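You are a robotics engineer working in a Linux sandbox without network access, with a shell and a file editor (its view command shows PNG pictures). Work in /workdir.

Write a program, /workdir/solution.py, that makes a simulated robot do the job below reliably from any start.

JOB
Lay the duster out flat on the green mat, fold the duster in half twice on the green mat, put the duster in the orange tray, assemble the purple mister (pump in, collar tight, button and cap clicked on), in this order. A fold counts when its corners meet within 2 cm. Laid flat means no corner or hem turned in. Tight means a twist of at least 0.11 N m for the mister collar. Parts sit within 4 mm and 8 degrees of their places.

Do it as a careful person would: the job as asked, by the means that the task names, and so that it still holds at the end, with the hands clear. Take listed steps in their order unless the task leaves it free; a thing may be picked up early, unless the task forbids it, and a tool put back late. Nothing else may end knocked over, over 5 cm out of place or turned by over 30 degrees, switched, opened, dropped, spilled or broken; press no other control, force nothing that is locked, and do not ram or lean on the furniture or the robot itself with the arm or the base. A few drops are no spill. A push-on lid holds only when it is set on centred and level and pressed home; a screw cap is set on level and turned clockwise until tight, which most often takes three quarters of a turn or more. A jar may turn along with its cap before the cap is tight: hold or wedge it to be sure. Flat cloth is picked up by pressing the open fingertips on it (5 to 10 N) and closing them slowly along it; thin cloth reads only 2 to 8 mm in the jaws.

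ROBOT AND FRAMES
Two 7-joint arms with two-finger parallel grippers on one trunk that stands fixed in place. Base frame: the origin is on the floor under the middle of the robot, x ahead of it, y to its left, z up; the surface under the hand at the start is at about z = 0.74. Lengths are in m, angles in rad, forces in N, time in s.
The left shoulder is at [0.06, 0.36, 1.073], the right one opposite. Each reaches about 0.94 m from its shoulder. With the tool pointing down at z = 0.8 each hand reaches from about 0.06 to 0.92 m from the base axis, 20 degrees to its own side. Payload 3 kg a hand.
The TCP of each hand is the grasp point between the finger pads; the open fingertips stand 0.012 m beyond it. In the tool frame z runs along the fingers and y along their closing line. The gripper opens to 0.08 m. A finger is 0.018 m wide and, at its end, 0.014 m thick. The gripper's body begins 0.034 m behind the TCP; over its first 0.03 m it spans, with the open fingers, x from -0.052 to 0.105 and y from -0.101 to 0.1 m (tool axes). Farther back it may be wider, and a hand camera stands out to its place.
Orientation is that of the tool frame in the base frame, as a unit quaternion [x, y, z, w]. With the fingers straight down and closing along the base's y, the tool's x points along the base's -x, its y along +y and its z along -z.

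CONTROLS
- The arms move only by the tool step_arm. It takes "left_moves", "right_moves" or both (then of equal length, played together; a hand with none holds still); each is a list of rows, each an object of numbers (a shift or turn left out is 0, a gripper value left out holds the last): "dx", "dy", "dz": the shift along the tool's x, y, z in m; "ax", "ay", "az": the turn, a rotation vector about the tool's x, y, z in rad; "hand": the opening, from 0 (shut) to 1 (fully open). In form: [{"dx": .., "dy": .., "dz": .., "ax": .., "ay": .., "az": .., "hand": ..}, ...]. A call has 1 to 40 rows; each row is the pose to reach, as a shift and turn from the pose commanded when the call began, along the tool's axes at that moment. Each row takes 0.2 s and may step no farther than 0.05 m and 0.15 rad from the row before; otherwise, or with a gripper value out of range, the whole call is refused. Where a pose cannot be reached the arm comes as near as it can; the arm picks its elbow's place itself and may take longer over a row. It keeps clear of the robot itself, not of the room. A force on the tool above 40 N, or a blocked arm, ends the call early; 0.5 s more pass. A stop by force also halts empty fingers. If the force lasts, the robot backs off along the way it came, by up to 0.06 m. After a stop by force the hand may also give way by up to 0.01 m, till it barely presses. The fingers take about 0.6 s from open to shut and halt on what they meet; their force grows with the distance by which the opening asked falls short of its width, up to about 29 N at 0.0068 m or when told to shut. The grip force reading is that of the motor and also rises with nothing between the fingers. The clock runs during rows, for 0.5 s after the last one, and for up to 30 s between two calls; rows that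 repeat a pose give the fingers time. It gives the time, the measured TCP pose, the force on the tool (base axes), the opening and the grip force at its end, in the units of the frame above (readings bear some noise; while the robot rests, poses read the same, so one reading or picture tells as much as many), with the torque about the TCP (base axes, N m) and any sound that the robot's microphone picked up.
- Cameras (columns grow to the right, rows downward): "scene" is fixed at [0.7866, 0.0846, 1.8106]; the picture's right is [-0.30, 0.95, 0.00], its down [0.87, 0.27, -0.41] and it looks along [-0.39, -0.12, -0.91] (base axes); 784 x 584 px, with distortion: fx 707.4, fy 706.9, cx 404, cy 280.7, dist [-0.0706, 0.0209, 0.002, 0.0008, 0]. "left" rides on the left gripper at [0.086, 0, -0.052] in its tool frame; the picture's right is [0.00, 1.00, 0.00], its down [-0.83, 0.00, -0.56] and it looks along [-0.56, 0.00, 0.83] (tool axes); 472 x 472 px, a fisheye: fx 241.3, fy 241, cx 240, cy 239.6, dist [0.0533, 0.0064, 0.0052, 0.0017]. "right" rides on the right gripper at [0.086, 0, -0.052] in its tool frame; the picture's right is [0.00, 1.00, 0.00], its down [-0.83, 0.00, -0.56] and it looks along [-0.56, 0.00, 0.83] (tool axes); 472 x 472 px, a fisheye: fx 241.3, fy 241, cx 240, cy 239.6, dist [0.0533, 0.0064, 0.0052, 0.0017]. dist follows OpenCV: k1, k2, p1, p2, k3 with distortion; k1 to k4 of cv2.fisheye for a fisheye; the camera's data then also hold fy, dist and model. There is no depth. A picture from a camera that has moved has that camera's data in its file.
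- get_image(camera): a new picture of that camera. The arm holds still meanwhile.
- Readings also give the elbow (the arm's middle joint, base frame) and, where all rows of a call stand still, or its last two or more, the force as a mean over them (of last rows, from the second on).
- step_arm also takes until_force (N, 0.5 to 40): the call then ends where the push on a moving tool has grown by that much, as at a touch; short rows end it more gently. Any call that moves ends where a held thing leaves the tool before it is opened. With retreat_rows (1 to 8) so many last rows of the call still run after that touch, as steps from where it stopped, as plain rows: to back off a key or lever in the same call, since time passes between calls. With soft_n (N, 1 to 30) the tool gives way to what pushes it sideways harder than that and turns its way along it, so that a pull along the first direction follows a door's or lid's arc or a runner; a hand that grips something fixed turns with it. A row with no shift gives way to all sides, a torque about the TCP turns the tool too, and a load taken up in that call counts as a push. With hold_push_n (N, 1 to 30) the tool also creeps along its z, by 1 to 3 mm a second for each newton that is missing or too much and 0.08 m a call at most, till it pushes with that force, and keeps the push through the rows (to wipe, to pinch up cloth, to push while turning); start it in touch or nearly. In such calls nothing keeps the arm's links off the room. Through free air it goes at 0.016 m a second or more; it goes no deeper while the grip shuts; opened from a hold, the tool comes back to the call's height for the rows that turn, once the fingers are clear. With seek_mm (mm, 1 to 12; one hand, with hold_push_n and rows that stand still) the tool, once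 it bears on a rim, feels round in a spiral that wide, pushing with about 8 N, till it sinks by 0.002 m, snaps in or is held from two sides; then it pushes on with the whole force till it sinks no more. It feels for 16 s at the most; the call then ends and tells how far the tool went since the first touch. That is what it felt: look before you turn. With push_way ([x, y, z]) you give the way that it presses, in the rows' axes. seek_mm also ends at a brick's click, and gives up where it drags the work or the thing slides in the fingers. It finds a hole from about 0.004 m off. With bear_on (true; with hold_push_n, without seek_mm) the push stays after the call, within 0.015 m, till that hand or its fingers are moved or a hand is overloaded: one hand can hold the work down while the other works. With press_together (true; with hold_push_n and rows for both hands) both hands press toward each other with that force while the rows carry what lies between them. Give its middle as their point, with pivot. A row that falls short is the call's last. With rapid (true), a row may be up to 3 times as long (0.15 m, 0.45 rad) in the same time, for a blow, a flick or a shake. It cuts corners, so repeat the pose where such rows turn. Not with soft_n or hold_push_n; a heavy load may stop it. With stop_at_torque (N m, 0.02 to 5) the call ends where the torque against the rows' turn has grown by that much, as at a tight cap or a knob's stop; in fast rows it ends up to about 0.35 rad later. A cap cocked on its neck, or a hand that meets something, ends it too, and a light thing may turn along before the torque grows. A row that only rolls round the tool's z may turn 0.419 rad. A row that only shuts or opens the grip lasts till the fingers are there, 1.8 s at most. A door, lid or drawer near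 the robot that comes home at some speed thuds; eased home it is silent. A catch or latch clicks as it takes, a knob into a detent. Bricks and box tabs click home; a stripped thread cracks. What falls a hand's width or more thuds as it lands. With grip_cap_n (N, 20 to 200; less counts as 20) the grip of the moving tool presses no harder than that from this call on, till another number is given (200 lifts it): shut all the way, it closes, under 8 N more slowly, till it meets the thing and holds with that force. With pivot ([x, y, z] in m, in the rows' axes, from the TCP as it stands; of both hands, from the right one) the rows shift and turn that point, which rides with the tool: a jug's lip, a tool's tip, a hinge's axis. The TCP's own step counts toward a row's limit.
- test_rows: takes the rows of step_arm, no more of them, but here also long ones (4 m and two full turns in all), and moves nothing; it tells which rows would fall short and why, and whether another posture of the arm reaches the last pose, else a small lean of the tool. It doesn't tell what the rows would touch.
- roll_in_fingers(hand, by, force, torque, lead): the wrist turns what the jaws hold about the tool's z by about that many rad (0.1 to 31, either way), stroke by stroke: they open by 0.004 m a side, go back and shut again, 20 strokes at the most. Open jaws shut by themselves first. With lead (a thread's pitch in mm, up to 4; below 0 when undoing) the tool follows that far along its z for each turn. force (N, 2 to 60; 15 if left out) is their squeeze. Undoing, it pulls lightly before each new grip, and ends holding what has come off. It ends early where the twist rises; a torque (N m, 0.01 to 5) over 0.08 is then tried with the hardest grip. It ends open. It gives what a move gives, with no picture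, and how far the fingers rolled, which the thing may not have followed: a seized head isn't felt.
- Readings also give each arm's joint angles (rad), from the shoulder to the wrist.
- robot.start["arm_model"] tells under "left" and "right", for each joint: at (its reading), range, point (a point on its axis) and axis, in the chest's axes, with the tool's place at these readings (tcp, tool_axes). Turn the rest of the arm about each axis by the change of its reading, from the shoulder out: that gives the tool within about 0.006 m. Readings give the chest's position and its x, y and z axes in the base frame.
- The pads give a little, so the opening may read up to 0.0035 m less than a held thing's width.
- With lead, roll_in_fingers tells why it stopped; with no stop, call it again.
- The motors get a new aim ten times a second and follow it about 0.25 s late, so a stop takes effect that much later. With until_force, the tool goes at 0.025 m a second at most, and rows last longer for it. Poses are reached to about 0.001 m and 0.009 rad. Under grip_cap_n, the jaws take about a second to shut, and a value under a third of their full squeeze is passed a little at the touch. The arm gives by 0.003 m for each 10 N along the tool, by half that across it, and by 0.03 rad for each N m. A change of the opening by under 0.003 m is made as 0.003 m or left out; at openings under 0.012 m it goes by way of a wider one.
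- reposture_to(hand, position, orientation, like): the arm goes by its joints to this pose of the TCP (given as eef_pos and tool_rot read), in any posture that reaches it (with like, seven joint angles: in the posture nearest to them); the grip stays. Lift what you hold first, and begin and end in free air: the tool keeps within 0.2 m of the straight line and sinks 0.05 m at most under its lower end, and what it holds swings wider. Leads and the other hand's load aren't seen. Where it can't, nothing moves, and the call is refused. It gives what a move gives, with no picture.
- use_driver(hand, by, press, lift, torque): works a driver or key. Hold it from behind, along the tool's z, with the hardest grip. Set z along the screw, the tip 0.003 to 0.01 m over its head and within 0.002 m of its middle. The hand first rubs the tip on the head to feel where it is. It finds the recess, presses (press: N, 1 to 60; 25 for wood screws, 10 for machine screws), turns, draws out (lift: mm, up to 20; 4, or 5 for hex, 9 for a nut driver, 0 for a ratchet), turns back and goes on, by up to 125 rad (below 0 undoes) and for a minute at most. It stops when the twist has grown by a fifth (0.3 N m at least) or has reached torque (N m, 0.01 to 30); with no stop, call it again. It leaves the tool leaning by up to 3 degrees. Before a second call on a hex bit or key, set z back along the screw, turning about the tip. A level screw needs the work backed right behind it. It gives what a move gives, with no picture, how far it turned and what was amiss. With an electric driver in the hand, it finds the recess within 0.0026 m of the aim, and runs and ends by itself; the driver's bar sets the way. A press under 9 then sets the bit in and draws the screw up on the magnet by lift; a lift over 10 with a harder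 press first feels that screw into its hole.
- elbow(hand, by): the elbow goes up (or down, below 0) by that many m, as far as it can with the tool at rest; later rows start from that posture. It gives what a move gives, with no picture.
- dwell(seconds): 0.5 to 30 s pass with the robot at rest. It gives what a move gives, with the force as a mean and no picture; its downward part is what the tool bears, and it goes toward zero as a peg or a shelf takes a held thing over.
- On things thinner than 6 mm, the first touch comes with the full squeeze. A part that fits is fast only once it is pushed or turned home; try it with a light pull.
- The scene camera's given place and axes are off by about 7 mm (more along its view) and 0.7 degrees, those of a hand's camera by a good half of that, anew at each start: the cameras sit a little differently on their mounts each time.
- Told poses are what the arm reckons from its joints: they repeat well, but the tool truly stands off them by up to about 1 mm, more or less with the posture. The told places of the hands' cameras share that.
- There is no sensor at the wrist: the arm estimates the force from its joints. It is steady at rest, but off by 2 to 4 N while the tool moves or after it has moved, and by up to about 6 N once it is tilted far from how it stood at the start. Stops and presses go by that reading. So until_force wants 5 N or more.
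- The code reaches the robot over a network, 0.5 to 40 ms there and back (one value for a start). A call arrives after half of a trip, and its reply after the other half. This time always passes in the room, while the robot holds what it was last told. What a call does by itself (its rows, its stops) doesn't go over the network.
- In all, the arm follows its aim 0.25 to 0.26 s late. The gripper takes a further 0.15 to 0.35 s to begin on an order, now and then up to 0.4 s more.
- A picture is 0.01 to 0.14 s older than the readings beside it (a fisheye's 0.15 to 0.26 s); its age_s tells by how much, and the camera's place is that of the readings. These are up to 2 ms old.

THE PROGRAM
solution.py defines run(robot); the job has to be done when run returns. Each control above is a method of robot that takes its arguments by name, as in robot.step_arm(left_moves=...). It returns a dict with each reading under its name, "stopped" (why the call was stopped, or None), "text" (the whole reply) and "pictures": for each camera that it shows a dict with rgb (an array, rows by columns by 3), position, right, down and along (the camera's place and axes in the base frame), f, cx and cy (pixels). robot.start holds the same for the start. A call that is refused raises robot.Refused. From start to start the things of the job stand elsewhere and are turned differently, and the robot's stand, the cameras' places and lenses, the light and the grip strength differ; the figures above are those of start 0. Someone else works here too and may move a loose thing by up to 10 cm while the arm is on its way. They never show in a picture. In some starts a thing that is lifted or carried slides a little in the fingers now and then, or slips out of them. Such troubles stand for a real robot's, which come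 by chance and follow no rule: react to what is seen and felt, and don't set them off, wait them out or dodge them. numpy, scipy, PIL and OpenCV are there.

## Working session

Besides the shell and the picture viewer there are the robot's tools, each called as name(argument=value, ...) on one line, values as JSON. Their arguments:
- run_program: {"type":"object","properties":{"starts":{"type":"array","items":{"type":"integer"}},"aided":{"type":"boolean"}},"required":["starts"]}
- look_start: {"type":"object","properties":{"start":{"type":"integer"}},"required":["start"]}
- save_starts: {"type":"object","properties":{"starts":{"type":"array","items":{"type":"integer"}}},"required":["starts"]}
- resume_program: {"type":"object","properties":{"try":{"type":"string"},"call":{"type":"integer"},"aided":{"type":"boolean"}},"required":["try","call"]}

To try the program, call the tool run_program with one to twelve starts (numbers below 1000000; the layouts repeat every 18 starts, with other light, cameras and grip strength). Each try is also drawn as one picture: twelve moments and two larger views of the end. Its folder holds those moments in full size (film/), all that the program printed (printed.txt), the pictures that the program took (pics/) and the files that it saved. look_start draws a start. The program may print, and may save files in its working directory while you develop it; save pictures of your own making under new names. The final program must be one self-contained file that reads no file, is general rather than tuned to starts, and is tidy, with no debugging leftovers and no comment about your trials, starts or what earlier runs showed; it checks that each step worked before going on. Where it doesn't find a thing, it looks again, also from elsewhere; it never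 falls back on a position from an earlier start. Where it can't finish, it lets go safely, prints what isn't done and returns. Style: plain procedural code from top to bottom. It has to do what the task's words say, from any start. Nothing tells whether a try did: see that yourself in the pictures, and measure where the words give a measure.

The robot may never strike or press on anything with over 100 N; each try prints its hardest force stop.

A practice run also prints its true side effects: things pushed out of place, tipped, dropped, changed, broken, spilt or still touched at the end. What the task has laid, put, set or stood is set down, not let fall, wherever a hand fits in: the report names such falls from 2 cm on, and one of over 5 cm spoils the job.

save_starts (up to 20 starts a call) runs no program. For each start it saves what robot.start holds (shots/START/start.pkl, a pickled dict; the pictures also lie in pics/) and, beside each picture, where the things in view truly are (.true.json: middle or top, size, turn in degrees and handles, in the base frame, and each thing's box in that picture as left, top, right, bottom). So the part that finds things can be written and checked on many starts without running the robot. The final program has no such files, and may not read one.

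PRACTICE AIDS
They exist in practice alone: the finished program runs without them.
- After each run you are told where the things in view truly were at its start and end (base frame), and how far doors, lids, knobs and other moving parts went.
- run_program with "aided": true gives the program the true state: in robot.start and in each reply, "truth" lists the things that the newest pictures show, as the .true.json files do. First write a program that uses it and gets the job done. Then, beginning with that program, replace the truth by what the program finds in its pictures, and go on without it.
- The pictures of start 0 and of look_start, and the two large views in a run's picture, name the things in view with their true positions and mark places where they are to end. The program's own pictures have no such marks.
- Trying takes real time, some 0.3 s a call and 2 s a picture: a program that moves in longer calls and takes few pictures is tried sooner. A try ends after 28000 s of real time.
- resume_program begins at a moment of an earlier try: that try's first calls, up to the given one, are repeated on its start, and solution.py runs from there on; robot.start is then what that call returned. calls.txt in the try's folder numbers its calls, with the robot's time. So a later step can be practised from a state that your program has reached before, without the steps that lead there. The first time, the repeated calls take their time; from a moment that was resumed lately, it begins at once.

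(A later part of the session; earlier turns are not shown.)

View /workdir/v/a.png

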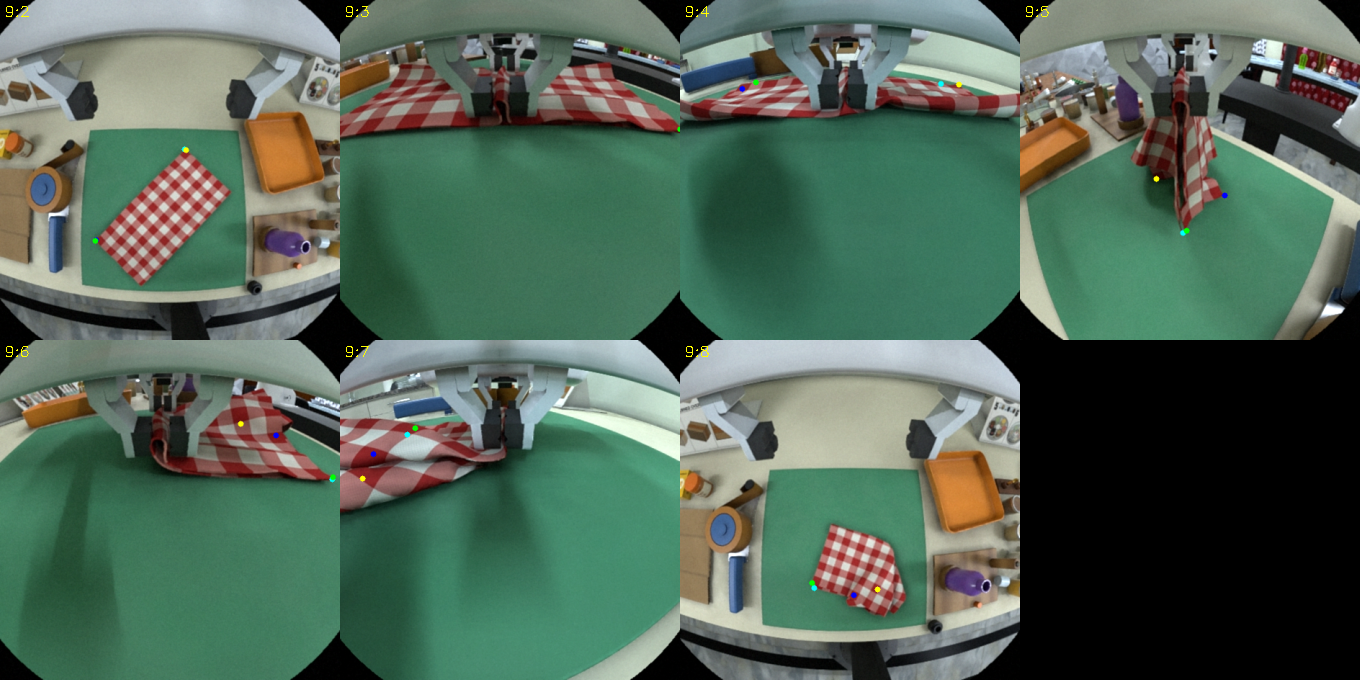

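```bash
cd /workdir; ls; wc -l src/*.py; cat src/50_cloth_move.py
```

```text
dev
pics
runs
shots
solution.py
src
start0
v
  233 src/10_motion.py
   31 src/15_hand.py
  127 src/20_camera.py
  109 src/30_mat.py
   85 src/40_cloth_see.py
  473 src/50_cloth_move.py
  239 src/60_mister_see.py
  466 src/70_mister_move.py
 1763 total
# ---------------------------------------------------------------- handling the duster

DUSTER = 0.30                   # its side
WIDE = 0.056                    # the opening for a pinch that can be smoothed out again
HEM_INSET, END_INSET = 0.042, 0.02
FLAP = 0.045                    # so much of a pinched hem hangs below the fingertips
TOUCH = MAT_TOP + TIP + 0.002   # the TCP's height with the fingertips on one layer
LIGHT = (0.002, 0.0, -0.002, -0.003)
FIRM = (-0.002, -0.003, -0.0035)
CLUTTER = 0.803                 # beside the mat the hands stay above this height


def at_mat(x, y):
    mat = now["mat"]
    return mat[:2] + x * heading(mat[2]) + y * heading(mat[2] + np.pi / 2)


def is_clear(q):
    """Whether the hand's body keeps off the bottle and above what stands beside the mat."""
    points = body_points(q)
    beside = np.abs((points[:, :2] - now["mat"][:2]) @ heading(now["mat"][2] + np.pi / 2)) > now["mat"][3] + 0.006
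    near = np.linalg.norm(points[:, :2] - now["bottle"][:2], axis=1) < 0.036
    return not ((beside & (points[:, 2] < CLUTTER)) | (near & (points[:, 2] < 0.885))).any()


def reachable(hand, q):
    """The pose, leaning as far as the arm needs, and raised so that the hand's body clears the mat."""
    q = leaned_to_reach(hand, q)
    return shifted(q, [0, 0, max(0.0, MAT_TOP + 0.012 - body_points(q)[:, 2].min())])


def pinch_pose(hand, xy, yaws, pitches=(0.1, 0.0, 0.22, -0.12, -0.25)):
    """The first pose with one of these yaws and pitches in which the hand can pinch at xy; None if there is none."""
    for yaw in yaws:
        for pitch in pitches:
            q = unwound(hand, pose(xy, TOUCH + 0.007 * max(0.0, abs(pitch) - 0.1), yaw, pitch))
            if can_reach(hand, q) and is_clear(q):
                return q
    return None


def corner_pose(hand, tip, along, inward, insets=(END_INSET, HEM_INSET)):
    """The pose on a corner with the fingers closing across its hem; along leads from the tip along that hem."""
    return pinch_pose(hand, tip + insets[0] * along + insets[1] * inward, bearing(along) + np.array([0.0, 0.12, -0.12, 0.24, -0.24]))


def holding(hands, least=0.0011):
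    return all(least < opening(hand) < 0.02 for hand in hands)


def press_along(poses, step, widths=None):
    """Fingertips on cloth meet brief jolts; the move is taken up again after them."""
    for _ in range(3):
        if not follow({hand: [q] for hand, q in poses.items()}, step, 0.14, widths, rest=1):
            break


def pinch(poses, heights=FIRM, width=WIDE, least=0.0017):
    """Set the open fingertips on the cloth and close them, at each of these heights in turn till all hands have cloth."""
    if any(q is None for q in poses.values()):
        log("MISS no pinch pose", poses)  #dev
        return False
    if travel({hand: shifted(q, [0, 0, 0.04]) for hand, q in poses.items()}, widths=dict.fromkeys(poses, width), rest=1):
        return False
    empty = list(poses)
    for number, height in enumerate(heights):
        if number:
            set_jaws(dict.fromkeys(empty, width))
        else:
            follow({hand: [shifted(poses[hand], [0, 0, 0.012])] for hand in empty}, 0.03, 0.14)
        for _ in range(4):
            if max(map(opening, empty)) > 0.014:
                press_along({hand: shifted(poses[hand], [0, 0, height]) for hand in empty if opening(hand) > 0.014}, 0.005)
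            if not set_jaws(dict.fromkeys(empty, 0.0))["stopped"]:
                break
        log("PINCH", height, [(hand, float(tool(hand)[2].round(4)), opening(hand), now[hand + "_force"][2]) for hand in empty])  #dev
        empty = [hand for hand in poses if not holding([hand], least)]
        if not empty:
            break
    return holding(poses)


def lift(hands, by=0.08):
    return follow({hand: [leaned_to_reach(hand, shifted(tool(hand), [0, 0, by]))] for hand in hands}, 0.04, 0.14)


def let_go(hands, width=0.04):
    """Open and rise. Shutting and opening once more frees cloth that clings to a pad."""
    set_jaws(dict.fromkeys(hands, width))
    lift(hands)
    set_jaws(dict.fromkeys(hands, 0.0))
    set_jaws(dict.fromkeys(hands, width))


def look_at_duster():
    travel({"right": parking("right")})
    return cloth_view(look_from("left", view_pose("left", now["mat"][:2], 1.14, 0.0, 0.4)))


def hanging_shape(shots, top):
    """The points under the hand at which all the pictures show the duster."""
    line = np.arange(-0.15, 0.15, 0.004)
    points = np.stack(np.meshgrid(top[0] + line, top[1] + line, top[2] - np.arange(0.1, 0.42, 0.004), indexing="ij"), -1)
    votes, empty = 0, False
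    for shot in shots:
        red, blue, _ = tints(shot["rgb"])
        woven = grown(closed(opened((red > 0.3) & (blue > -0.2) & (blue < 0.25), 1), 13), 1)
        pixels = project(shot, points)
        seen, hit = in_sight(shot, pixels), sample(woven.astype(np.uint8), pixels) > 0
        votes, empty = votes + (seen & hit), empty | (seen & ~hit)
    labels, count = ndimage.label((votes >= 2) & ~empty, np.ones((3, 3, 3)))
    sizes = np.bincount(labels.ravel())[1:]
    return points[labels == 1 + np.argmax(sizes)] if count and sizes.max() > 300 else None


def take_any_edge(view, attempt):
    """The left hand pinches the outline: of a heap anywhere, else a little way from a corner."""
    depth = ndimage.distance_transform_edt(view["mask"]) * view["cell"]
    places = cell_places(view)
    middle, ring = places[view["mask"]].mean(0), places[(np.abs(depth - min(0.026, 0.8 * depth.max())) < 0.001) & on_mat(places, 0.015)]
    spots = [tip["at"] + 0.105 * tip[way] for tip in cloth_tips(view) if is_corner(tip) for way in ("ahead", "behind")]
    way = heading((2.2, 1.0, 3.3, 0.2)[attempt % 4])
    spread = cloth_area(view) > 0.4 * DUSTER ** 2
    costs = np.linalg.norm(ring - max(spots, key=lambda spot: spot @ way), axis=1) if spread and spots else -ring @ way
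    for spot in ring[np.argsort(costs)[::40]]:
        q = pinch_pose("left", spot, bearing(middle - spot) + np.add.outer([0.0, 0.3, -0.3, 0.7, -0.7, 1.2, -1.2], [0.0, np.pi]).ravel())
        if q is not None:
            return pinch({"left": q}, *((FIRM, 0.045) if spread and attempt else (LIGHT, 0.034)))
    return False


def take_lowest_corner():
    """The left hand hangs the duster up and the right one takes its lowest point, which is a corner."""
    top = leaned_to_reach("left", pose(at_mat(-0.05, 0.0), now["top"], -1.2))
    move("left", shifted(tool("left"), [0, 0, 0.12]), unwound("left", top), step=0.06)
    if not holding(["left"]):
        return False
    shots = []
    for yaw in (0.6, 2.1, 1.35):
        swing("right", view_pose("right", top[:2], top[2] - 0.23, yaw, -0.75, 0.28))
        set_jaws({"right": FULL_OPEN})
        shots.append(picture("right"))
    shape = hanging_shape(shots, top)
    if shape is None or not holding(["left"]):
        return False
    lowest = shape[:, 2].min()
    tip = shape[shape[:, 2] < lowest + 0.003]
    tip = tip[np.argmin(np.linalg.norm(tip - tip.mean(0), axis=1))]
    grip = shape[(np.abs(shape[:, 2] - lowest - 0.022) < 0.005) & (np.linalg.norm(shape - tip, axis=1) < 0.045)].mean(0)
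    log("HANG", top[:3], "lowest", shape[shape[:, 2] < lowest + 0.003].mean(0), "grip", grip, truth("duster"))  #dev
    goal = pose(grip[:2], grip[2], 1.7, now["under"])
    swing("right", shifted(goal, -0.11 * axes(goal)[:, 2] - 0.01 * UP))
    creep("right", shifted(goal, -0.02 * axes(goal)[:, 2] - 0.01 * UP), goal, rest=1)
    set_jaws({"right": 0.0})
    log("TAKEN", opening("left"), opening("right"), truth("duster"))  #dev
    return holding(HANDS)


def held_pair(middle, way, z, span, pitches=(0.0, 0.0)):
    """The two hands' poses, side by side and facing this way, with their cameras outward."""
    return {hand: reachable(hand, pose(middle + SIDE[hand] * span / 2 * heading(way + np.pi / 2), z, way - SIDE[hand] * np.pi / 2, pitch))
            for hand, pitch in zip(HANDS, pitches)}


def move_pair(steps, *limits, hands=HANDS, **options):
    return follow({hand: [unwound(hand, step[hand]) for step in steps] for hand in hands}, *limits, **options)


def hands_apart():
    return float(np.linalg.norm(tool("left")[:3] - tool("right")[:3]))


def laying_arc(start, end, high, low):
    """Places and heights along which hanging cloth is drawn onto a top, its lower end first and always a little taut."""
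    return [(start + (end - start) * share, low + (high - low) * (1 - share ** 1.5)) for share in np.linspace(0.0, 1.0, 12)]


def hang_up(there):
    """Both hands lift the duster clear of the mat and bring it to these poses. Tells whether they still hold it."""
    here, there = {hand: tool(hand) for hand in HANDS}, {hand: unwound(hand, there[hand]) for hand in HANDS}
    lines = [(poses["left"] - poses["right"])[:2] for poses in (here, there)]
    ready = []
    for share in np.linspace(0.1, 1.0, 6):
        between = {hand: here[hand] + share * (there[hand] - here[hand]) for hand in HANDS}
        middle = (between["left"] + between["right"])[:2] / 2
        span = np.linalg.norm(lines, axis=1) @ [1 - share, share]
        half = span / 2 * heading(bearing(lines[0]) + share * wrap(bearing(lines[1]) - bearing(lines[0])))
        ready.append({hand: reachable(hand, np.r_[middle + SIDE[hand] * half, there[hand][2] + 0.05, between[hand][3:]]) for hand in HANDS})
    stop = move_pair(ready + [there], 0.05, 0.2, rest=2)
    log("READY", stop, opening("left"), opening("right"), truth("duster"))  #dev
    return not stop and holding(HANDS)


def pull_taut(most):
    """The hands move apart till the cloth pulls. Returns the span at which it is just slack."""
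    half = (tool("left") - tool("right"))[:3] * max(0.0, most / hands_apart() - 1) / 2
    before = hands_apart()  #dev
    follow({hand: [shifted(tool(hand), SIDE[hand] * half)] for hand in HANDS}, 0.003, 0.14, until_force=5)
    log("TAUT", round(before, 4), round(hands_apart(), 4), now["left_force"], now["right_force"], opening("left"), opening("right"))  #dev
    return hands_apart() - 0.005


def lay_down(arc):
    """Both hands follow the arc. Tells whether they still hold the duster."""
    stop = move_pair(arc, 0.045, 0.14)
    log("LAID", stop, opening("left"), opening("right"), now["left_force"], now["right_force"], truth("duster"))  #dev
    if now.get("peek"): picture("left"); picture("right")  #dev
    return not stop and holding(HANDS)


def put_hem_down(hands, forward):
    """The hem hangs from the pinch as a flap; drawing back on the way down lays it out ahead."""
    steps = ((0.003, 0.017), (0.02, 0.027), (0.04, 0.037))
    follow({hand: [shifted(tool(hand), np.r_[-back * forward, -down]) for back, down in steps] for hand in hands}, 0.012, 0.14)
    let_go(hands, 0.03)


def tug(corners):
    """Shut fingertips press on the very corners and draw them along the mat; corners gives each hand's pose and shift."""
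    poses = {hand: q for hand, (q, _) in corners.items()}
    if travel({hand: shifted(q, [0, 0, 0.03]) for hand, q in poses.items()}, 0.9, dict.fromkeys(poses, 0.0), rest=1):
        return
    follow({hand: [shifted(q, [0, 0, 0.01])] for hand, q in poses.items()}, 0.03, 0.14)
    press_along({hand: shifted(q, [0, 0, -0.001]) for hand, q in poses.items()}, 0.005)
    press_along({hand: shifted(q, np.r_[by, -0.001]) for hand, (q, by) in corners.items()}, 0.01)
    log("TUGGED", {h: c[1].round(3) for h, c in corners.items()}, [now[h + "_force"] for h in corners], truth("duster"))  #dev
    lift(list(poses))


def slack_places(view, drawn):
    """The hem that was drawn this way is slack. Returns for each hand a pose on its corner and the way that this has to go or,
    with the corners in their places, the same for the spot where a hem bows in the most. Returns also how much is amiss."""
    edges = cloth_edges(view, 4)
    if len(edges) < 4:
        return {}, np.inf
    number = int(np.argmax([np.cos(edge["inward"] - drawn) for edge in edges]))
    smooth, _, slack, _ = edges[number:] + edges[:number]
    if min(edge["length"] for edge in edges) < DUSTER - 0.1 or abs(smooth["length"] - DUSTER) > 0.014 or not all(map(is_corner, smooth["tips"])):
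        return {}, np.inf
    out, middle = heading(smooth["inward"]), (smooth["tips"][0]["at"] + smooth["tips"][1]["at"]) / 2
    places, amiss = {}, 0.0
    for tip, side in zip(slack["tips"], (-1, 1)):
        aside = heading(smooth["inward"] + side * np.pi / 2)
        hand, need = "left" if aside[1] > 0 else "right", middle + DUSTER * out + DUSTER / 2 * aside - tip["at"]
        places[hand] = (corner_pose(hand, tip["end"], -aside, -out, (0.009, 0.011)), need + 0.004 * (out + aside))
        amiss = max(amiss, need @ out, need @ aside, 0.5 * np.linalg.norm(need))
    if amiss < 0.009:
        bows = [((edge["tips"][0]["edge"] - edge["tips"][0]["at"]) @ heading(edge["inward"]), edge) for edge in edges]
        bow, edge = max(bows, key=lambda one: one[0].max())
        spot, inward, amiss = edge["tips"][0]["edge"][np.argmax(bow)], heading(edge["inward"]), bow.max()
        hand = "left" if spot[1] > now["mat"][1] - 0.05 else "right"
        yaws = edge["inward"] + np.array([1, -1]) * np.pi / 2
        places = {hand: (pinch_pose(hand, spot + 0.011 * inward, yaws), -(amiss + 0.004) * inward)}
    return (places, amiss) if amiss > 0.008 and all(q is not None for q, _ in places.values()) else ({}, np.inf)


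def give_up_grips():
    """Lower whatever the hands hold onto the middle of the mat, and let go."""
    set_jaws({hand: 0.0 if opening(hand) < 0.02 else opening(hand) for hand in HANDS}, 3)
    hand = "left" if holding(["left"]) else "right"
    other = "left" if hand == "right" else "right"
    let_go([other])
    if holding([hand]):
        travel({other: parking(other)}, 1.08)
        steps = [pose(at_mat(x, 0.0), z, -SIDE[hand] * 1.2) for x, z in ((0.06, 1.17), (0.04, 1.0), (-0.06, 0.78))]
        move(hand, raised(hand, tool(hand), 1.12), *[unwound(hand, reachable(hand, q)) for q in steps], step=0.05)
    let_go([hand])


def take_second_corner():
    """Laid down by both hands, the duster is a triangle. Its tip is the corner next to the right hand's."""
    taut, way = np.clip(hands_apart(), 0.22, 0.4), 0.12
    span = min(taut, 0.29)
    end = at_mat(-0.125, -0.115) + span / 2 * heading(way + np.pi / 2)
    move_pair([held_pair(end + 0.12 * heading(way), way, 1.15, taut)], 0.05, 0.2, rest=2)
    arc = [held_pair(middle, way, z, span) for middle, z in laying_arc(end + 0.28 * heading(way), end, 1.01, 0.8)]
    if not hang_up(arc[0]) or not lay_down(arc[1:]):
        return False
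    set_jaws({"left": 0.04})
    aside = shifted(pose(at_mat(-0.135, -0.125), 0.815, np.pi / 2), [0, 0, 0, 0, 0.1, -0.35])
    creep("left", shifted(tool("left"), [0.03, 0, 0.1]), step=0.04)
    swing("right", aside)
    view = cloth_view(look_from("left", view_pose("left", at_mat(0.01, 0.1), 1.14, -0.3, 0.4)))
    tips = [] if view is None else [tip for tip in cloth_tips(view) if is_corner(tip, 2.0)]
    tips = [tip for tip in tips if 0.17 < np.linalg.norm(tip["at"] - aside[:2]) < 0.32 and tip["behind"] @ unit(aside[:2] - tip["at"]) > 0.8]
    log("APEX", now["npic"], [(t["at"] - now["mat"][:2], t["angle"], np.linalg.norm(t["at"] - aside[:2])) for t in tips], truth("duster"))  #dev
    if not tips:
        return False
    tip = min(tips, key=lambda tip: bearing(tip["at"] - aside[:2]))
    inward = heading(bearing(tip["behind"]) - np.pi / 2)
    return pinch({"left": corner_pose("left", tip["at"], tip["behind"], inward)})


def hem_grips(view, inward):
    """The two hands' poses on the ends of the hem from which the duster lies this way; None if they can't take it."""
    rim = cloth_rim(view)
    first, last = (np.argmax(rim @ heading(inward + side * 0.75 * np.pi)) for side in (1, -1))
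    hem = np.roll(rim, -first, 0)[:(last - first) % len(rim)]
    if np.linalg.norm(rim[last] - rim[first]) < 0.19:
        return None
    hem = hem[len(hem) // 5:-len(hem) // 5]
    along = np.linalg.svd(hem - hem.mean(0), full_matrices=False)[2][0]
    along, inward = along * np.sign(along[1]), along[::-1] * [1, -1]
    inward = inward * np.sign(inward @ (rim.mean(0) - hem.mean(0)))
    line = np.arange(-46, 47) * view["cell"]
    offsets = np.stack(np.meshgrid(line, line, indexing="ij"), -1)
    pads = (np.abs(offsets @ along) < END_INSET - 0.002) & (np.abs(offsets @ inward) < HEM_INSET - 0.002)
    places = cell_places(view)
    places = places[(cv2.erode(view["mask"].astype(np.uint8), pads.astype(np.uint8)) > 0) & on_mat(places, 0.012)]
    if len(places) < 100:
        return None
    poses = {hand: pinch_pose(hand, places[np.argmax(places @ (SIDE[hand] * along - inward))],
                              bearing(-SIDE[hand] * along) + np.array([0.0, 0.12, -0.12, 0.24, -0.24])) for hand in HANDS}
    log("HEM", round(float(np.linalg.norm(rim[last] - rim[first])), 3), round(bearing(inward), 2), {h: None if q is None else (q[:2] - now["mat"][:2]).round(3) for h, q in poses.items()})  #dev
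    if any(q is None for q in poses.values()) or np.linalg.norm((poses["left"] - poses["right"])[:2]) < 0.16:
        return None
    return poses


def spread_out(drawn):
    """The hands hold a hem by its ends. They hang the duster up and draw it this way onto the mat, so that the trailing hem lies smooth."""
    ahead = np.cos(drawn)
    start = at_mat(np.clip(now["mat"][0] - 0.2 * ahead, 0.31, 0.845) - now["mat"][0], 0.02)
    if lift(HANDS, 0.12) or not hang_up(held_pair(start, 0.0, 1.0, max(0.2, hands_apart() - 0.012), (0.1, 0.1))):
        return False
    span = pull_taut(DUSTER - 0.025)
    if not lay_down([held_pair(middle, 0.0, z, span, (0.1, 0.1)) for middle, z in laying_arc(start, at_mat(0.09 * ahead, 0.02), 1.0, TOUCH + FLAP)]):
        return False
    put_hem_down(HANDS, heading(drawn))
    return True


def is_square(view, sides, slack):
    """Whether the duster lies on the mat with four clean corners and sides of these lengths."""
    edges = cloth_edges(view)
    lengths = np.sort([edge["length"] for edge in edges])
    return (len(edges) == 4 and all(is_corner(edge["tips"][0]) and edge["stray"] < slack + 0.004 for edge in edges)
            and np.abs(lengths - np.repeat(sorted(sides), 2)).max() < slack and on_mat(cloth_rim(view), -0.004).all())


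def lay_flat():
    """Returns the view of the flat duster, or None."""
    hangings, passes, tugs, drawn, before = 0, 0, 0, None, np.inf
    while True:
        view = look_at_duster()
        show(view)  #dev
        if view is None or is_square(view, (DUSTER, DUSTER), 0.011):
            return view
        spread = drawn is not None and cloth_area(view) > 0.47 * DUSTER ** 2
        places, amiss = slack_places(view, drawn) if spread and tugs < 4 else ({}, np.inf)
        poses = hem_grips(view, drawn) if spread and passes < 5 else None
        if places and amiss < 0.75 * before + 0.008:
            tug(places)
            tugs, before, done = tugs + 1, amiss, True
        elif poses:
            passes, tugs, before = passes + 1, 0, np.inf
            if not pinch(poses) and max(map(opening, HANDS)) < 0.02:
                let_go(HANDS, WIDE)
                continue
            drawn = np.pi - drawn
            done = holding(HANDS) and spread_out(drawn)
        elif hangings < now.get("most", 12):
            hangings, passes, tugs, drawn, before = hangings + 1, 0, 0, 0.0, np.inf
            done = take_any_edge(view, hangings - 1) and take_lowest_corner() and take_second_corner() and spread_out(drawn)
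        else:
            return None
        if not done:
            log("MISS")  #dev
            give_up_grips()
            drawn = None


def middle_line(view, facing):
    """The middles of the duster's left and right edges, for one who faces this way, and the way from the right one to the left."""
    edges = sorted(cloth_edges(view, 4), key=lambda edge: np.sin(edge["inward"] - facing))
    left, right = (edge_middle(edge) for edge in (edges[0], edges[-1]))
    return left, right, unit(left - right)


def hang_and_lay(middle, way, draw, pitches, layers):
    """The hands lift the line that they hold till the halves hang together. Facing this way, they lay these down by drawing that way."""
    hang, low = MAT_TOP + TIP + DUSTER / 2 - 0.014, TOUCH + 0.002 * layers + 0.002
    line = (tool("left") - tool("right"))[:2]
    span = np.linalg.norm(line) - 0.004
    if move_pair([held_pair(tool("right")[:2] + line / 2, bearing(line) - np.pi / 2, hang + 0.025, span, pitches)], 0.04, 0.14):
        return False
    span = pull_taut(span + now.get("pull", 0.024)) + 0.003
    if now.get("peek"): picture("left"); log("HANGS", now["npic"], *gaps(bearing(line) - np.pi / 2), truth("duster"))  #dev
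    end = middle + (DUSTER / 4 - 0.022) * heading(draw)
    arc = [held_pair(place, way, z, span, pitches) for place, z in laying_arc(end - 0.165 * heading(draw), end, hang, low)]
    if not hang_up(arc[0]) or not lay_down(arc[1:]):
        return False
    let_go(HANDS, 0.03)
    return True


def fold_once(view):
    """The lower half is left a little longer than the upper one."""
    left, right, across = middle_line(view, 0.0)
    ahead = 0.006 * heading(bearing(across) - np.pi / 2)
    poses = {"left": pinch_pose("left", left + ahead - 0.017 * across, [bearing(-across)]),
             "right": pinch_pose("right", right + ahead + 0.017 * across, [bearing(across)])}
    return pinch(poses, FIRM, 0.045) and hang_and_lay(at_mat(-0.025, -0.005), np.pi / 4, -0.75 * np.pi, (0.1, 0.1), 2)


def fold_again(view):
    """A pinch takes only the layer that it touches. So the left fingertips land on the strip by which the lower layer sticks out."""
    left, right, across = middle_line(view, -np.pi / 4)
    back = 0.004 * heading(bearing(across) + np.pi / 2)
    poses = {"left": pinch_pose("left", left + back - 0.0115 * across, [bearing(-across)], (-0.25,)),
             "right": pinch_pose("right", right + back + 0.012 * across, [bearing(across)], (-0.33,))}
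    middle = at_mat(np.clip(now["tray"][0][0] - now["mat"][0] - 0.17, -0.03, 0.05), -0.02)
    way = bearing(now["tray"][0] - middle) + np.pi / 4
    if not pinch(poses, FIRM, 0.045):
        return False
    if now.get("peek"): picture("left"); picture("right"); log("NECK", now["npic"], truth("duster"))  #dev
    return hang_and_lay(middle, way, way, (-0.25, -0.33), 4)


# ---------------------------------------------------------------- the tray

TRAY_SIDE, TRAY_RIM, TRAY_FLOOR = 0.21, 0.775, 0.744


def look_for_tray():
    """The tray's middle and turn, or None."""
    spots = [at_mat(0.12, -0.3), at_mat(0.0, -0.5), at_mat(0.15, -0.55), at_mat(0.1, 0.0)]
    for _ in range(6):
        spot = spots.pop(0) if spots else None
        if spot is None:
            break
        view = top_view(look_from("right", view_pose("right", spot, 1.15, 0.0, 0.28, 0.07)), spot, 0.4, TRAY_RIM, 0.002)
        red, blue, _ = tints(view["rgb"])
        for patch in patches(opened((red > 0.28) & (blue < -0.55) & view["seen"], 4), 1500)[:1]:
            box = to_world(view, cv2.boxPoints(cv2.minAreaRect(outline(patch))))
            log("TRAYBOX", now["npic"], box.mean(0), np.linalg.norm(box - np.roll(box, 1, 0), axis=1), truth("duster tray"))  #dev
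            if np.abs(np.linalg.norm(box - np.roll(box, 1, 0), axis=1) - TRAY_SIDE).max() < 0.014:
                return box.mean(0), wrap(4 * bearing(box[1] - box[0])) / 4
            spots.insert(0, box.mean(0))
    return None


def off_tray(points):
    """How far outside the tray's rim these points lie."""
    middle, turn = now["tray"]
    return np.maximum(*(np.abs((points[..., :2] - middle) @ heading(turn + side)) for side in (0.0, np.pi / 2))) - TRAY_SIDE / 2


def draw_into_tray(view):
    """Hung from one hand, the folded duster would collapse. So the right hand takes the corner where all layers join,
    and draws the duster low over the tray's rim and on to its far corner."""
    middle, turn = now["tray"]
    tips = [edge["tips"][0] for edge in cloth_edges(view, 4)]
    tip = min(tips, key=lambda tip: np.linalg.norm(tip["at"] - middle))
    inward = bearing(np.mean([one["at"] for one in tips], 0) - tip["at"])
    q = pinch_pose("right", tip["end"] + 0.017 * heading(inward), [inward], (0.0, 0.1, 0.2))
    travel({"left": parking("left")})
    if not pinch({"right": q}, FIRM, 0.066):
        return False
    if now.get("peek"): picture("right")  #dev
    way = bearing(middle - q[:2])
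    diagonal = way - wrap(4 * (way - turn - np.pi / 4)) / 4
    bend, end = middle - 0.05 * heading(way), middle + 0.088 * heading((way + 3 * diagonal) / 4)
    line = np.r_[np.linspace(q[:2], bend, 14)[1:], np.linspace(bend, end, 8)[1:]]
    line = np.array([place + unit(place - now["bottle"][:2]) * max(0.0, 0.15 - np.linalg.norm(place - now["bottle"][:2])) for place in line])
    heights = np.interp(-off_tray(line), [-0.07, -0.03, 0.035, 0.07], [0.766, 0.798, 0.798, 0.774])
    heights[-7:] = np.minimum.accumulate(heights[-7:])
    steps = [unwound("right", leaned_to_reach("right", pose(place, z, inward))) for place, z in zip(line, heights)]
    while now.get("peek") and len(steps) > 6:  #dev
        stop = creep("right", *steps[:7]); steps = steps[7:]; picture("right"); log("DRAWN", now["npic"], stop, opening("right"), truth("duster"))  #dev
    done = not creep("right", *steps) and holding(["right"])
    let_go(["right"], 0.024)
    return done
```

```bash
cd /workdir; cat src/10_motion.py src/15_hand.py; cat dev/devhead.py; cat dev/e34.py
```

```text
import cv2
import numpy as np
from scipy import ndimage
from scipy.optimize import least_squares
from scipy.spatial.transform import Rotation

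cv2.setNumThreads(1)

TABLE = 0.74
TIP = 0.012                     # the fingertips stand this far beyond the TCP
FULL_OPEN = 0.08
HANDS = ("left", "right")
SIDE = {"left": 1.0, "right": -1.0}
SHOULDER = {"left": np.array([0.06, 0.36, 1.073]), "right": np.array([0.06, -0.36, 1.073])}
DOWN = np.diag([-1.0, 1.0, -1.0])
UP = np.array([0.0, 0.0, 1.0])

now = {}                        # the robot, its latest readings and what has been measured so far


# ---------------------------------------------------------------- poses
# A pose is [x, y, z, yaw, lean_x, lean_y]: the tool points down, is turned by yaw about the vertical
# (its camera then lies toward yaw + pi) and is leaned by a level rotation vector.

def unit(v):
    v = np.asarray(v, float)
    return v / (np.linalg.norm(v) + 1e-12)


def heading(angle):
    return np.array([np.cos(angle), np.sin(angle)])


def bearing(v):
    return float(np.arctan2(v[1], v[0]))


def wrap(angle):
    return (angle + np.pi) % (2 * np.pi) - np.pi


def turned(vector):
    return Rotation.from_rotvec(vector).as_matrix()


def pose(xy, z, yaw, pitch=0.0, roll=0.0):
    """A positive pitch raises the hand's camera."""
    lean = pitch * heading(yaw + np.pi / 2) - roll * heading(yaw)
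    return np.array([xy[0], xy[1], z, yaw, lean[0], lean[1]])


def shifted(q, by):
    return q + np.r_[by, np.zeros(6 - len(by))]


def axes(q):
    return turned([q[4], q[5], 0.0]) @ turned([0.0, 0.0, q[3]]) @ DOWN


def middle_yaw(hand, q):
    """The yaw at which the last joint is in the middle of its range."""
    wrist = q[:3] - 0.207 * axes(q)[:, 2]
    return bearing(wrist - SHOULDER[hand]) - SIDE[hand] * 0.9


def unwound(hand, q):
    """The same pose with the yaw counted so that the wrist can turn to it."""
    middle = middle_yaw(hand, q)
    return np.r_[q[:3], middle + wrap(q[3] - middle), q[4:]]


def pose_of(hand, point, matrix):
    swing = np.cross(-UP, matrix[:, 2])
    lean = unit(swing) * np.arctan2(np.linalg.norm(swing), -matrix[2, 2])
    upright = turned(-lean) @ matrix @ DOWN
    return unwound(hand, np.r_[point, bearing(upright[:, 0]), lean[:2]])


def tool(hand):
    return pose_of(hand, np.array(now[hand + "_eef_pos"]), Rotation.from_quat(now[hand + "_tool_rot"]).as_matrix())


def stretch(hand, q):
    """The distance from the shoulder to the wrist."""
    along = axes(q)[:, 2]
    back = SHOULDER[hand] - (q[:3] - 0.207 * along)
    return float(np.linalg.norm(back - 0.088 * unit(back - along * (back @ along))))


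def can_reach(hand, q):
    return 0.24 < stretch(hand, q) < 0.705 and abs(wrap(q[3] - middle_yaw(hand, q))) < 2.35


def leaned_to_reach(hand, q):
    """The pose, with the fingers leaning outward as far as the arm needs to get there."""
    out = unit((q[:3] - SHOULDER[hand])[:2])
    for lean in np.arange(0.0, 1.1, 0.02):
        trial = shifted(q, [0, 0, 0, 0, lean * out[1], -lean * out[0]])
        if stretch(hand, trial) < 0.69:
            break
    return trial


def arm_frames(hand, joints):
    """A point on each joint's axis, these axes, and the tool's place and axes."""
    model = now["arm_model"][hand]
    matrix, shift = np.array(now["chest axes"], float).T, np.array(now["chest position"], float)
    points, spins = np.array(model["point"]), np.array(model["axis"])
    steps = turned(spins * (joints - model["at"])[:, None])
    for i, step in enumerate(steps):
        point = points[i].copy()
        points[i], spins[i] = shift + matrix @ point, matrix @ spins[i]
        shift, matrix = shift + matrix @ (point - step @ point), matrix @ step
    return points, spins, shift + matrix @ model["tcp"], matrix @ np.array(model["tool_axes"]).T


def posture(hand, q):
    """Joint angles for the pose, with the elbow up and no joint near its end; None if there are none."""
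    low, high = np.array(now["arm_model"][hand]["range"]).T
    joints = np.array([0.5, 0.1, 0.0, 2.0, 0.0, 1.05, -0.4])
    start = pose_of(hand, *arm_frames(hand, joints)[2:])
    for share in np.r_[np.linspace(0.07, 1.0, 14), np.ones(26)]:
        aim = start + (unwound(hand, q) - start) * share
        points, spins, place, matrix = arm_frames(hand, joints)
        error = np.r_[aim[:3] - place, Rotation.from_matrix(axes(aim) @ matrix.T).as_rotvec()]
        jacobian = np.r_[np.cross(spins, place - points).T, spins.T]
        inverse = jacobian.T @ np.linalg.inv(jacobian @ jacobian.T + 2e-4 * np.eye(6))
        spare = np.linalg.svd(jacobian)[2][-1]
        pull = -0.5 * ((2 * joints - low - high) / (high - low)) ** 9 - 0.3 * joints * [0, 0, 1, 0, 0, 0, 0]
        change = inverse @ error + spare * (spare @ pull)
        joints = np.clip(joints + change / max(1.0, 2 * np.abs(change).max()), low + 0.04, high - 0.04)
    return joints if np.linalg.norm(error[:3]) < 0.002 and np.linalg.norm(error[3:]) < 0.01 else None


# ---------------------------------------------------------------- moving

def order(control, **arguments):
    started = time.time()  #dev
    reply = getattr(now["robot"], control)(**arguments)
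    now.update({name: value for name, value in reply.items() if name != "pictures"})
    log_call(control, arguments, reply, started)  #dev
    return reply


def opening(hand):
    return now[hand + "_gripper_width"]


def row_to(start, goal, width=None):
    back = axes(start).T
    change = np.r_[back @ (goal[:3] - start[:3]), Rotation.from_matrix(back @ axes(goal)).as_rotvec()]
    row = dict(zip(("dx", "dy", "dz", "ax", "ay", "az"), map(float, change)))
    if width is not None:
        row["hand"] = float(np.clip(width / FULL_OPEN, 0.0, 1.0))
    return row


def follow(paths, step=0.08, turn=0.3, widths=None, rest=0, **options):
    """Move the hands together through their lists of poses. Returns why they were stopped, or None."""
    widths = widths or {}
    last = {hand: tool(hand) for hand in paths}
    track = []
    for goals in zip(*paths.values()):
        goals = dict(zip(paths, goals))
        count = max(max(np.linalg.norm((goals[h] - last[h])[:3]) / step, np.linalg.norm((goals[h] - last[h])[3:]) / turn)
                    for h in paths)
        count = max(1, int(np.ceil(count - 0.02)))
        track += [{h: last[h] + (goals[h] - last[h]) * (i + 1) / count for h in paths} for i in range(count)]
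        last = goals
    track += [last] * rest
    if step > 0.048 or turn > 0.145:
        options["rapid"] = True
    while track:
        start = {hand: tool(hand) for hand in paths}
        count = 1
        while count < min(40, len(track)) and all(np.linalg.norm((track[count][h] - start[h])[3:]) < 3.0 for h in paths):
            count += 1
        rows = {h + "_moves": [row_to(start[h], goals[h], widths.get(h)) for goals in track[:count]] for h in paths}
        aim, track = track[count - 1], track[count:]
        if order("step_arm", **rows, **options)["stopped"]:
            return now["stopped"]
        if any(np.linalg.norm(gap[:3]) > 0.02 or np.linalg.norm(gap[3:]) > 0.1 for gap in (tool(h) - aim[h] for h in paths)):
            return "out of reach"
    return None


def move(hand, *goals, width=None, **options):
    return follow({hand: list(goals)}, widths={hand: width}, **options)


def creep(hand, *goals, step=0.03, **options):
    return move(hand, *goals, step=step, turn=0.14, **options)


def set_jaws(widths, rows=1, **options):
    moves = {hand + "_moves": [{"hand": float(np.clip(width / FULL_OPEN, 0.0, 1.0))}] * rows for hand, width in widths.items()}
    return order("step_arm", **moves, **options)


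def swing(hand, q):
    """Go to a pose through free air, and into a good posture for it."""
    joints = posture(hand, q)
    try:
        if joints is not None:
            return order("reposture_to", hand=hand, position=q[:3].tolist(), like=joints.tolist(),
                         orientation=Rotation.from_matrix(axes(q)).as_quat().tolist())["stopped"]
    except now["robot"].Refused as error:
        log("REFUSED", hand, q.round(3), joints.round(2), error)  #dev
        pass
    log("NO POSTURE", hand, q.round(3), joints)  #dev
    return move(hand, unwound(hand, q))


def raised(hand, q, height):
    return leaned_to_reach(hand, np.r_[q[:2], height, q[3:]]) if q[2] < height - 0.005 else q


def travel(goals, height=0.98, widths=None, **options):
    """Up to a safe height, across, and down to the goals."""
    far = {hand: q for hand, q in sorted(goals.items()) if np.abs((unwound(hand, q) - tool(hand)) * [10, 10, 0, 1, 1, 1]).max() > 0.1}
    low = {hand: [raised(hand, tool(hand), height)] for hand in far if tool(hand)[2] < height - 0.005}
    stop = follow(low) if low else None
    if all(tool(hand)[2] > min(0.9, height - 0.01) for hand in low):
        stop = None
    for hand, goal in far.items():
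        stop = stop or swing(hand, raised(hand, goal, height))
    return stop or follow({hand: [unwound(hand, goal)] for hand, goal in goals.items()}, widths=widths, **options)


def parking(hand):
    return pose([0.40, SIDE[hand] * 0.42 + now.get("mat", [0.0, 0.1])[1]], 1.08, 0.0)


# ---------------------------------------------------------------- the hand's shape, in the tool frame

def block(x, y, z):
    lines = [np.linspace(low, high, int(np.ceil((high - low) / 0.009)) + 1) for low, high in (x, y, z)]
    grid = np.stack(np.meshgrid(*lines, indexing="ij"), -1)
    shell = np.ones(grid.shape[:3], bool)
    shell[1:-1, 1:-1, 1:-1] = False
    return grid[shell]


BODY = np.concatenate([block((-0.021, 0.021), (-0.102, 0.102), (-0.07, -0.034)),
                       block((-0.032, 0.032), (-0.102, 0.102), (-0.105, -0.07)),
                       block((-0.053, -0.028), (-0.017, 0.017), (-0.078, -0.038)),
                       block((0.073, 0.109), (-0.016, 0.016), (-0.08, -0.044)),
                       block((0.03, 0.073), (-0.012, 0.012), (-0.1, -0.06)),
                       block((-0.045, 0.045), (-0.045, 0.045), (-0.2, -0.105)),
                       block((-0.07, -0.03), (-0.07, -0.03), (-0.14, -0.1))])
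FINGER = np.array([[x, share * np.interp(z, [-0.034, 0.0, TIP], [0.026, 0.016, 0.014]), z]
                   for x in (-0.0095, -0.003, 0.003, 0.0095) for share in (0.0, 0.33, 0.67, 1.0)
                   for z in np.linspace(-0.034, TIP, 9)])


def body_points(q):
    return q[:3] + BODY @ axes(q).T


def finger_points(q, width):
    one = FINGER + [0.0, width / 2, 0.0]
    return q[:3] + np.concatenate([one, one * [1, -1, 1]]) @ axes(q).T


import time, pickle, os, sys
def log(*a):
    with open('log.txt', 'a') as f: print(*a, file=f)
def truth(name):
    d = [x for x in now.get('truth', []) if x['name'] == name]
    return d[0] if d else None
def log_call(control, arguments, reply, started):
    now['calls'] = now.get('calls', 0) + 1
    with open('moves.pkl', 'ab') as f: pickle.dump((control, arguments, {k: v for k, v in reply.items() if k.startswith(('left_', 'right_', 'time', 'stopped'))}), f)
    if control == 'get_image':
        log(f"#{now['calls']} image {arguments['camera']} -> p{now.get('npic', 0) + 1:03d}"); return
    hs = [h for h in HANDS if h + '_moves' in arguments or arguments.get('hand') == h]
    opts = {k: v for k, v in arguments.items() if not k.endswith('_moves') and k != 'rapid'}
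    n = max([len(v) for k, v in arguments.items() if k.endswith('_moves')] + [0])
    s = f"#{now['calls']} t={now['time']:.1f} ({time.time() - started:.0f}s) {control if control != 'step_arm' else ''} n{n} {opts or ''}"
    for h in hs:
        s += f" {h[0].upper()} {np.round(tool(h)[:3], 4).tolist()} {np.round(tool(h)[3:], 2).tolist()} F{now[h + '_force']} w{opening(h)} J{np.round(now[h + '_joint angles'], 1).tolist()}"
    extra = [l for l in reply['text'].split('\n') if not l.startswith(('time', 'left_', 'right_', 'chest', 'left joints', 'right joints', 'truth'))]
    log(s, ('| ' + ' '.join(extra)[:260]) if extra else '')
def keep_picture(shot):
    now['npic'] = now.get('npic', 0) + 1
    pickle.dump(dict(shot, truth=now.get('truth'), mat=now.get('mat'), mount=now.get('mount'), cream=now.get('cream'), call=now['calls']), open(f"p{now['npic']:03d}.pkl", 'wb'))
def begin(robot):
    now.clear(); now.update({k: v for k, v in robot.start.items() if k != 'pictures'}, robot=robot)
def start_number():
    return int(os.getcwd().split('start')[-1])
def restore(run, n):
    p = pickle.load(open(f'/workdir/runs/{run}/p{n:03d}.pkl', 'rb')); now['mat'] = p['mat']; now['mount'] = p['mount']
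    get_cream(run, p)
def get_cream(run, p):
    if p.get('cream'): now['cream'] = p['cream']; return
    if now.get('cream_of') == run.split('_')[1]: return
    import glob
    for r in [run] + [os.path.basename(d) for d in sorted(glob.glob('/workdir/runs/*_' + run.split('_')[1]))[::-1]]:
        if not os.path.exists(f'/workdir/runs/{r}/p008.pkl'): continue
        ps = [pickle.load(open(f'/workdir/runs/{r}/p{n:03d}.pkl', 'rb')) for n in range(1, 9)]
        if ps[0].get('mount') is None and [q['camera'][0] for q in ps] == list('rrrrllll'):
            measure_table_colour(ps); now['cream_of'] = run.split('_')[1]; return
def quick(robot):
    begin(robot); restore('050_start%d'%start_number(),12)
    now['tray']=(np.array([0.7646,-0.209]),0.157); now['bottle']=np.array([0.5408,-0.1372,0.874,0.0,0.0,1.0])
    v=cloth_view(picture('left')); show(v)
    fold_once(v)
    v=look_at_duster(); show(v,'fold1')
    return v
def run(robot):
    v=quick(robot); now['peek']=1
    if not fold_again(v):
        log('RESULT MISS fold2'); give_up_grips(); show(look_at_duster()); return
    v=look_at_duster(); show(v,'fold2')
    log('RESULT fold2',now['npic'],'call',now['calls'],*gaps(bearing(now['tray'][0]-now['mat'][:2])+np.pi/4))
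    if cloth_area(v)>0.03 or gaps(0)[-1]>22: return
    if not draw_into_tray(v): log('RESULT MISS carry')
    t=now['tray'][0]
    p=look_from('right',view_pose('right',t,1.0,0.0,0.4,0.03)); log('RESULT tray',now['npic'],*gaps(0),truth('duster'))
```

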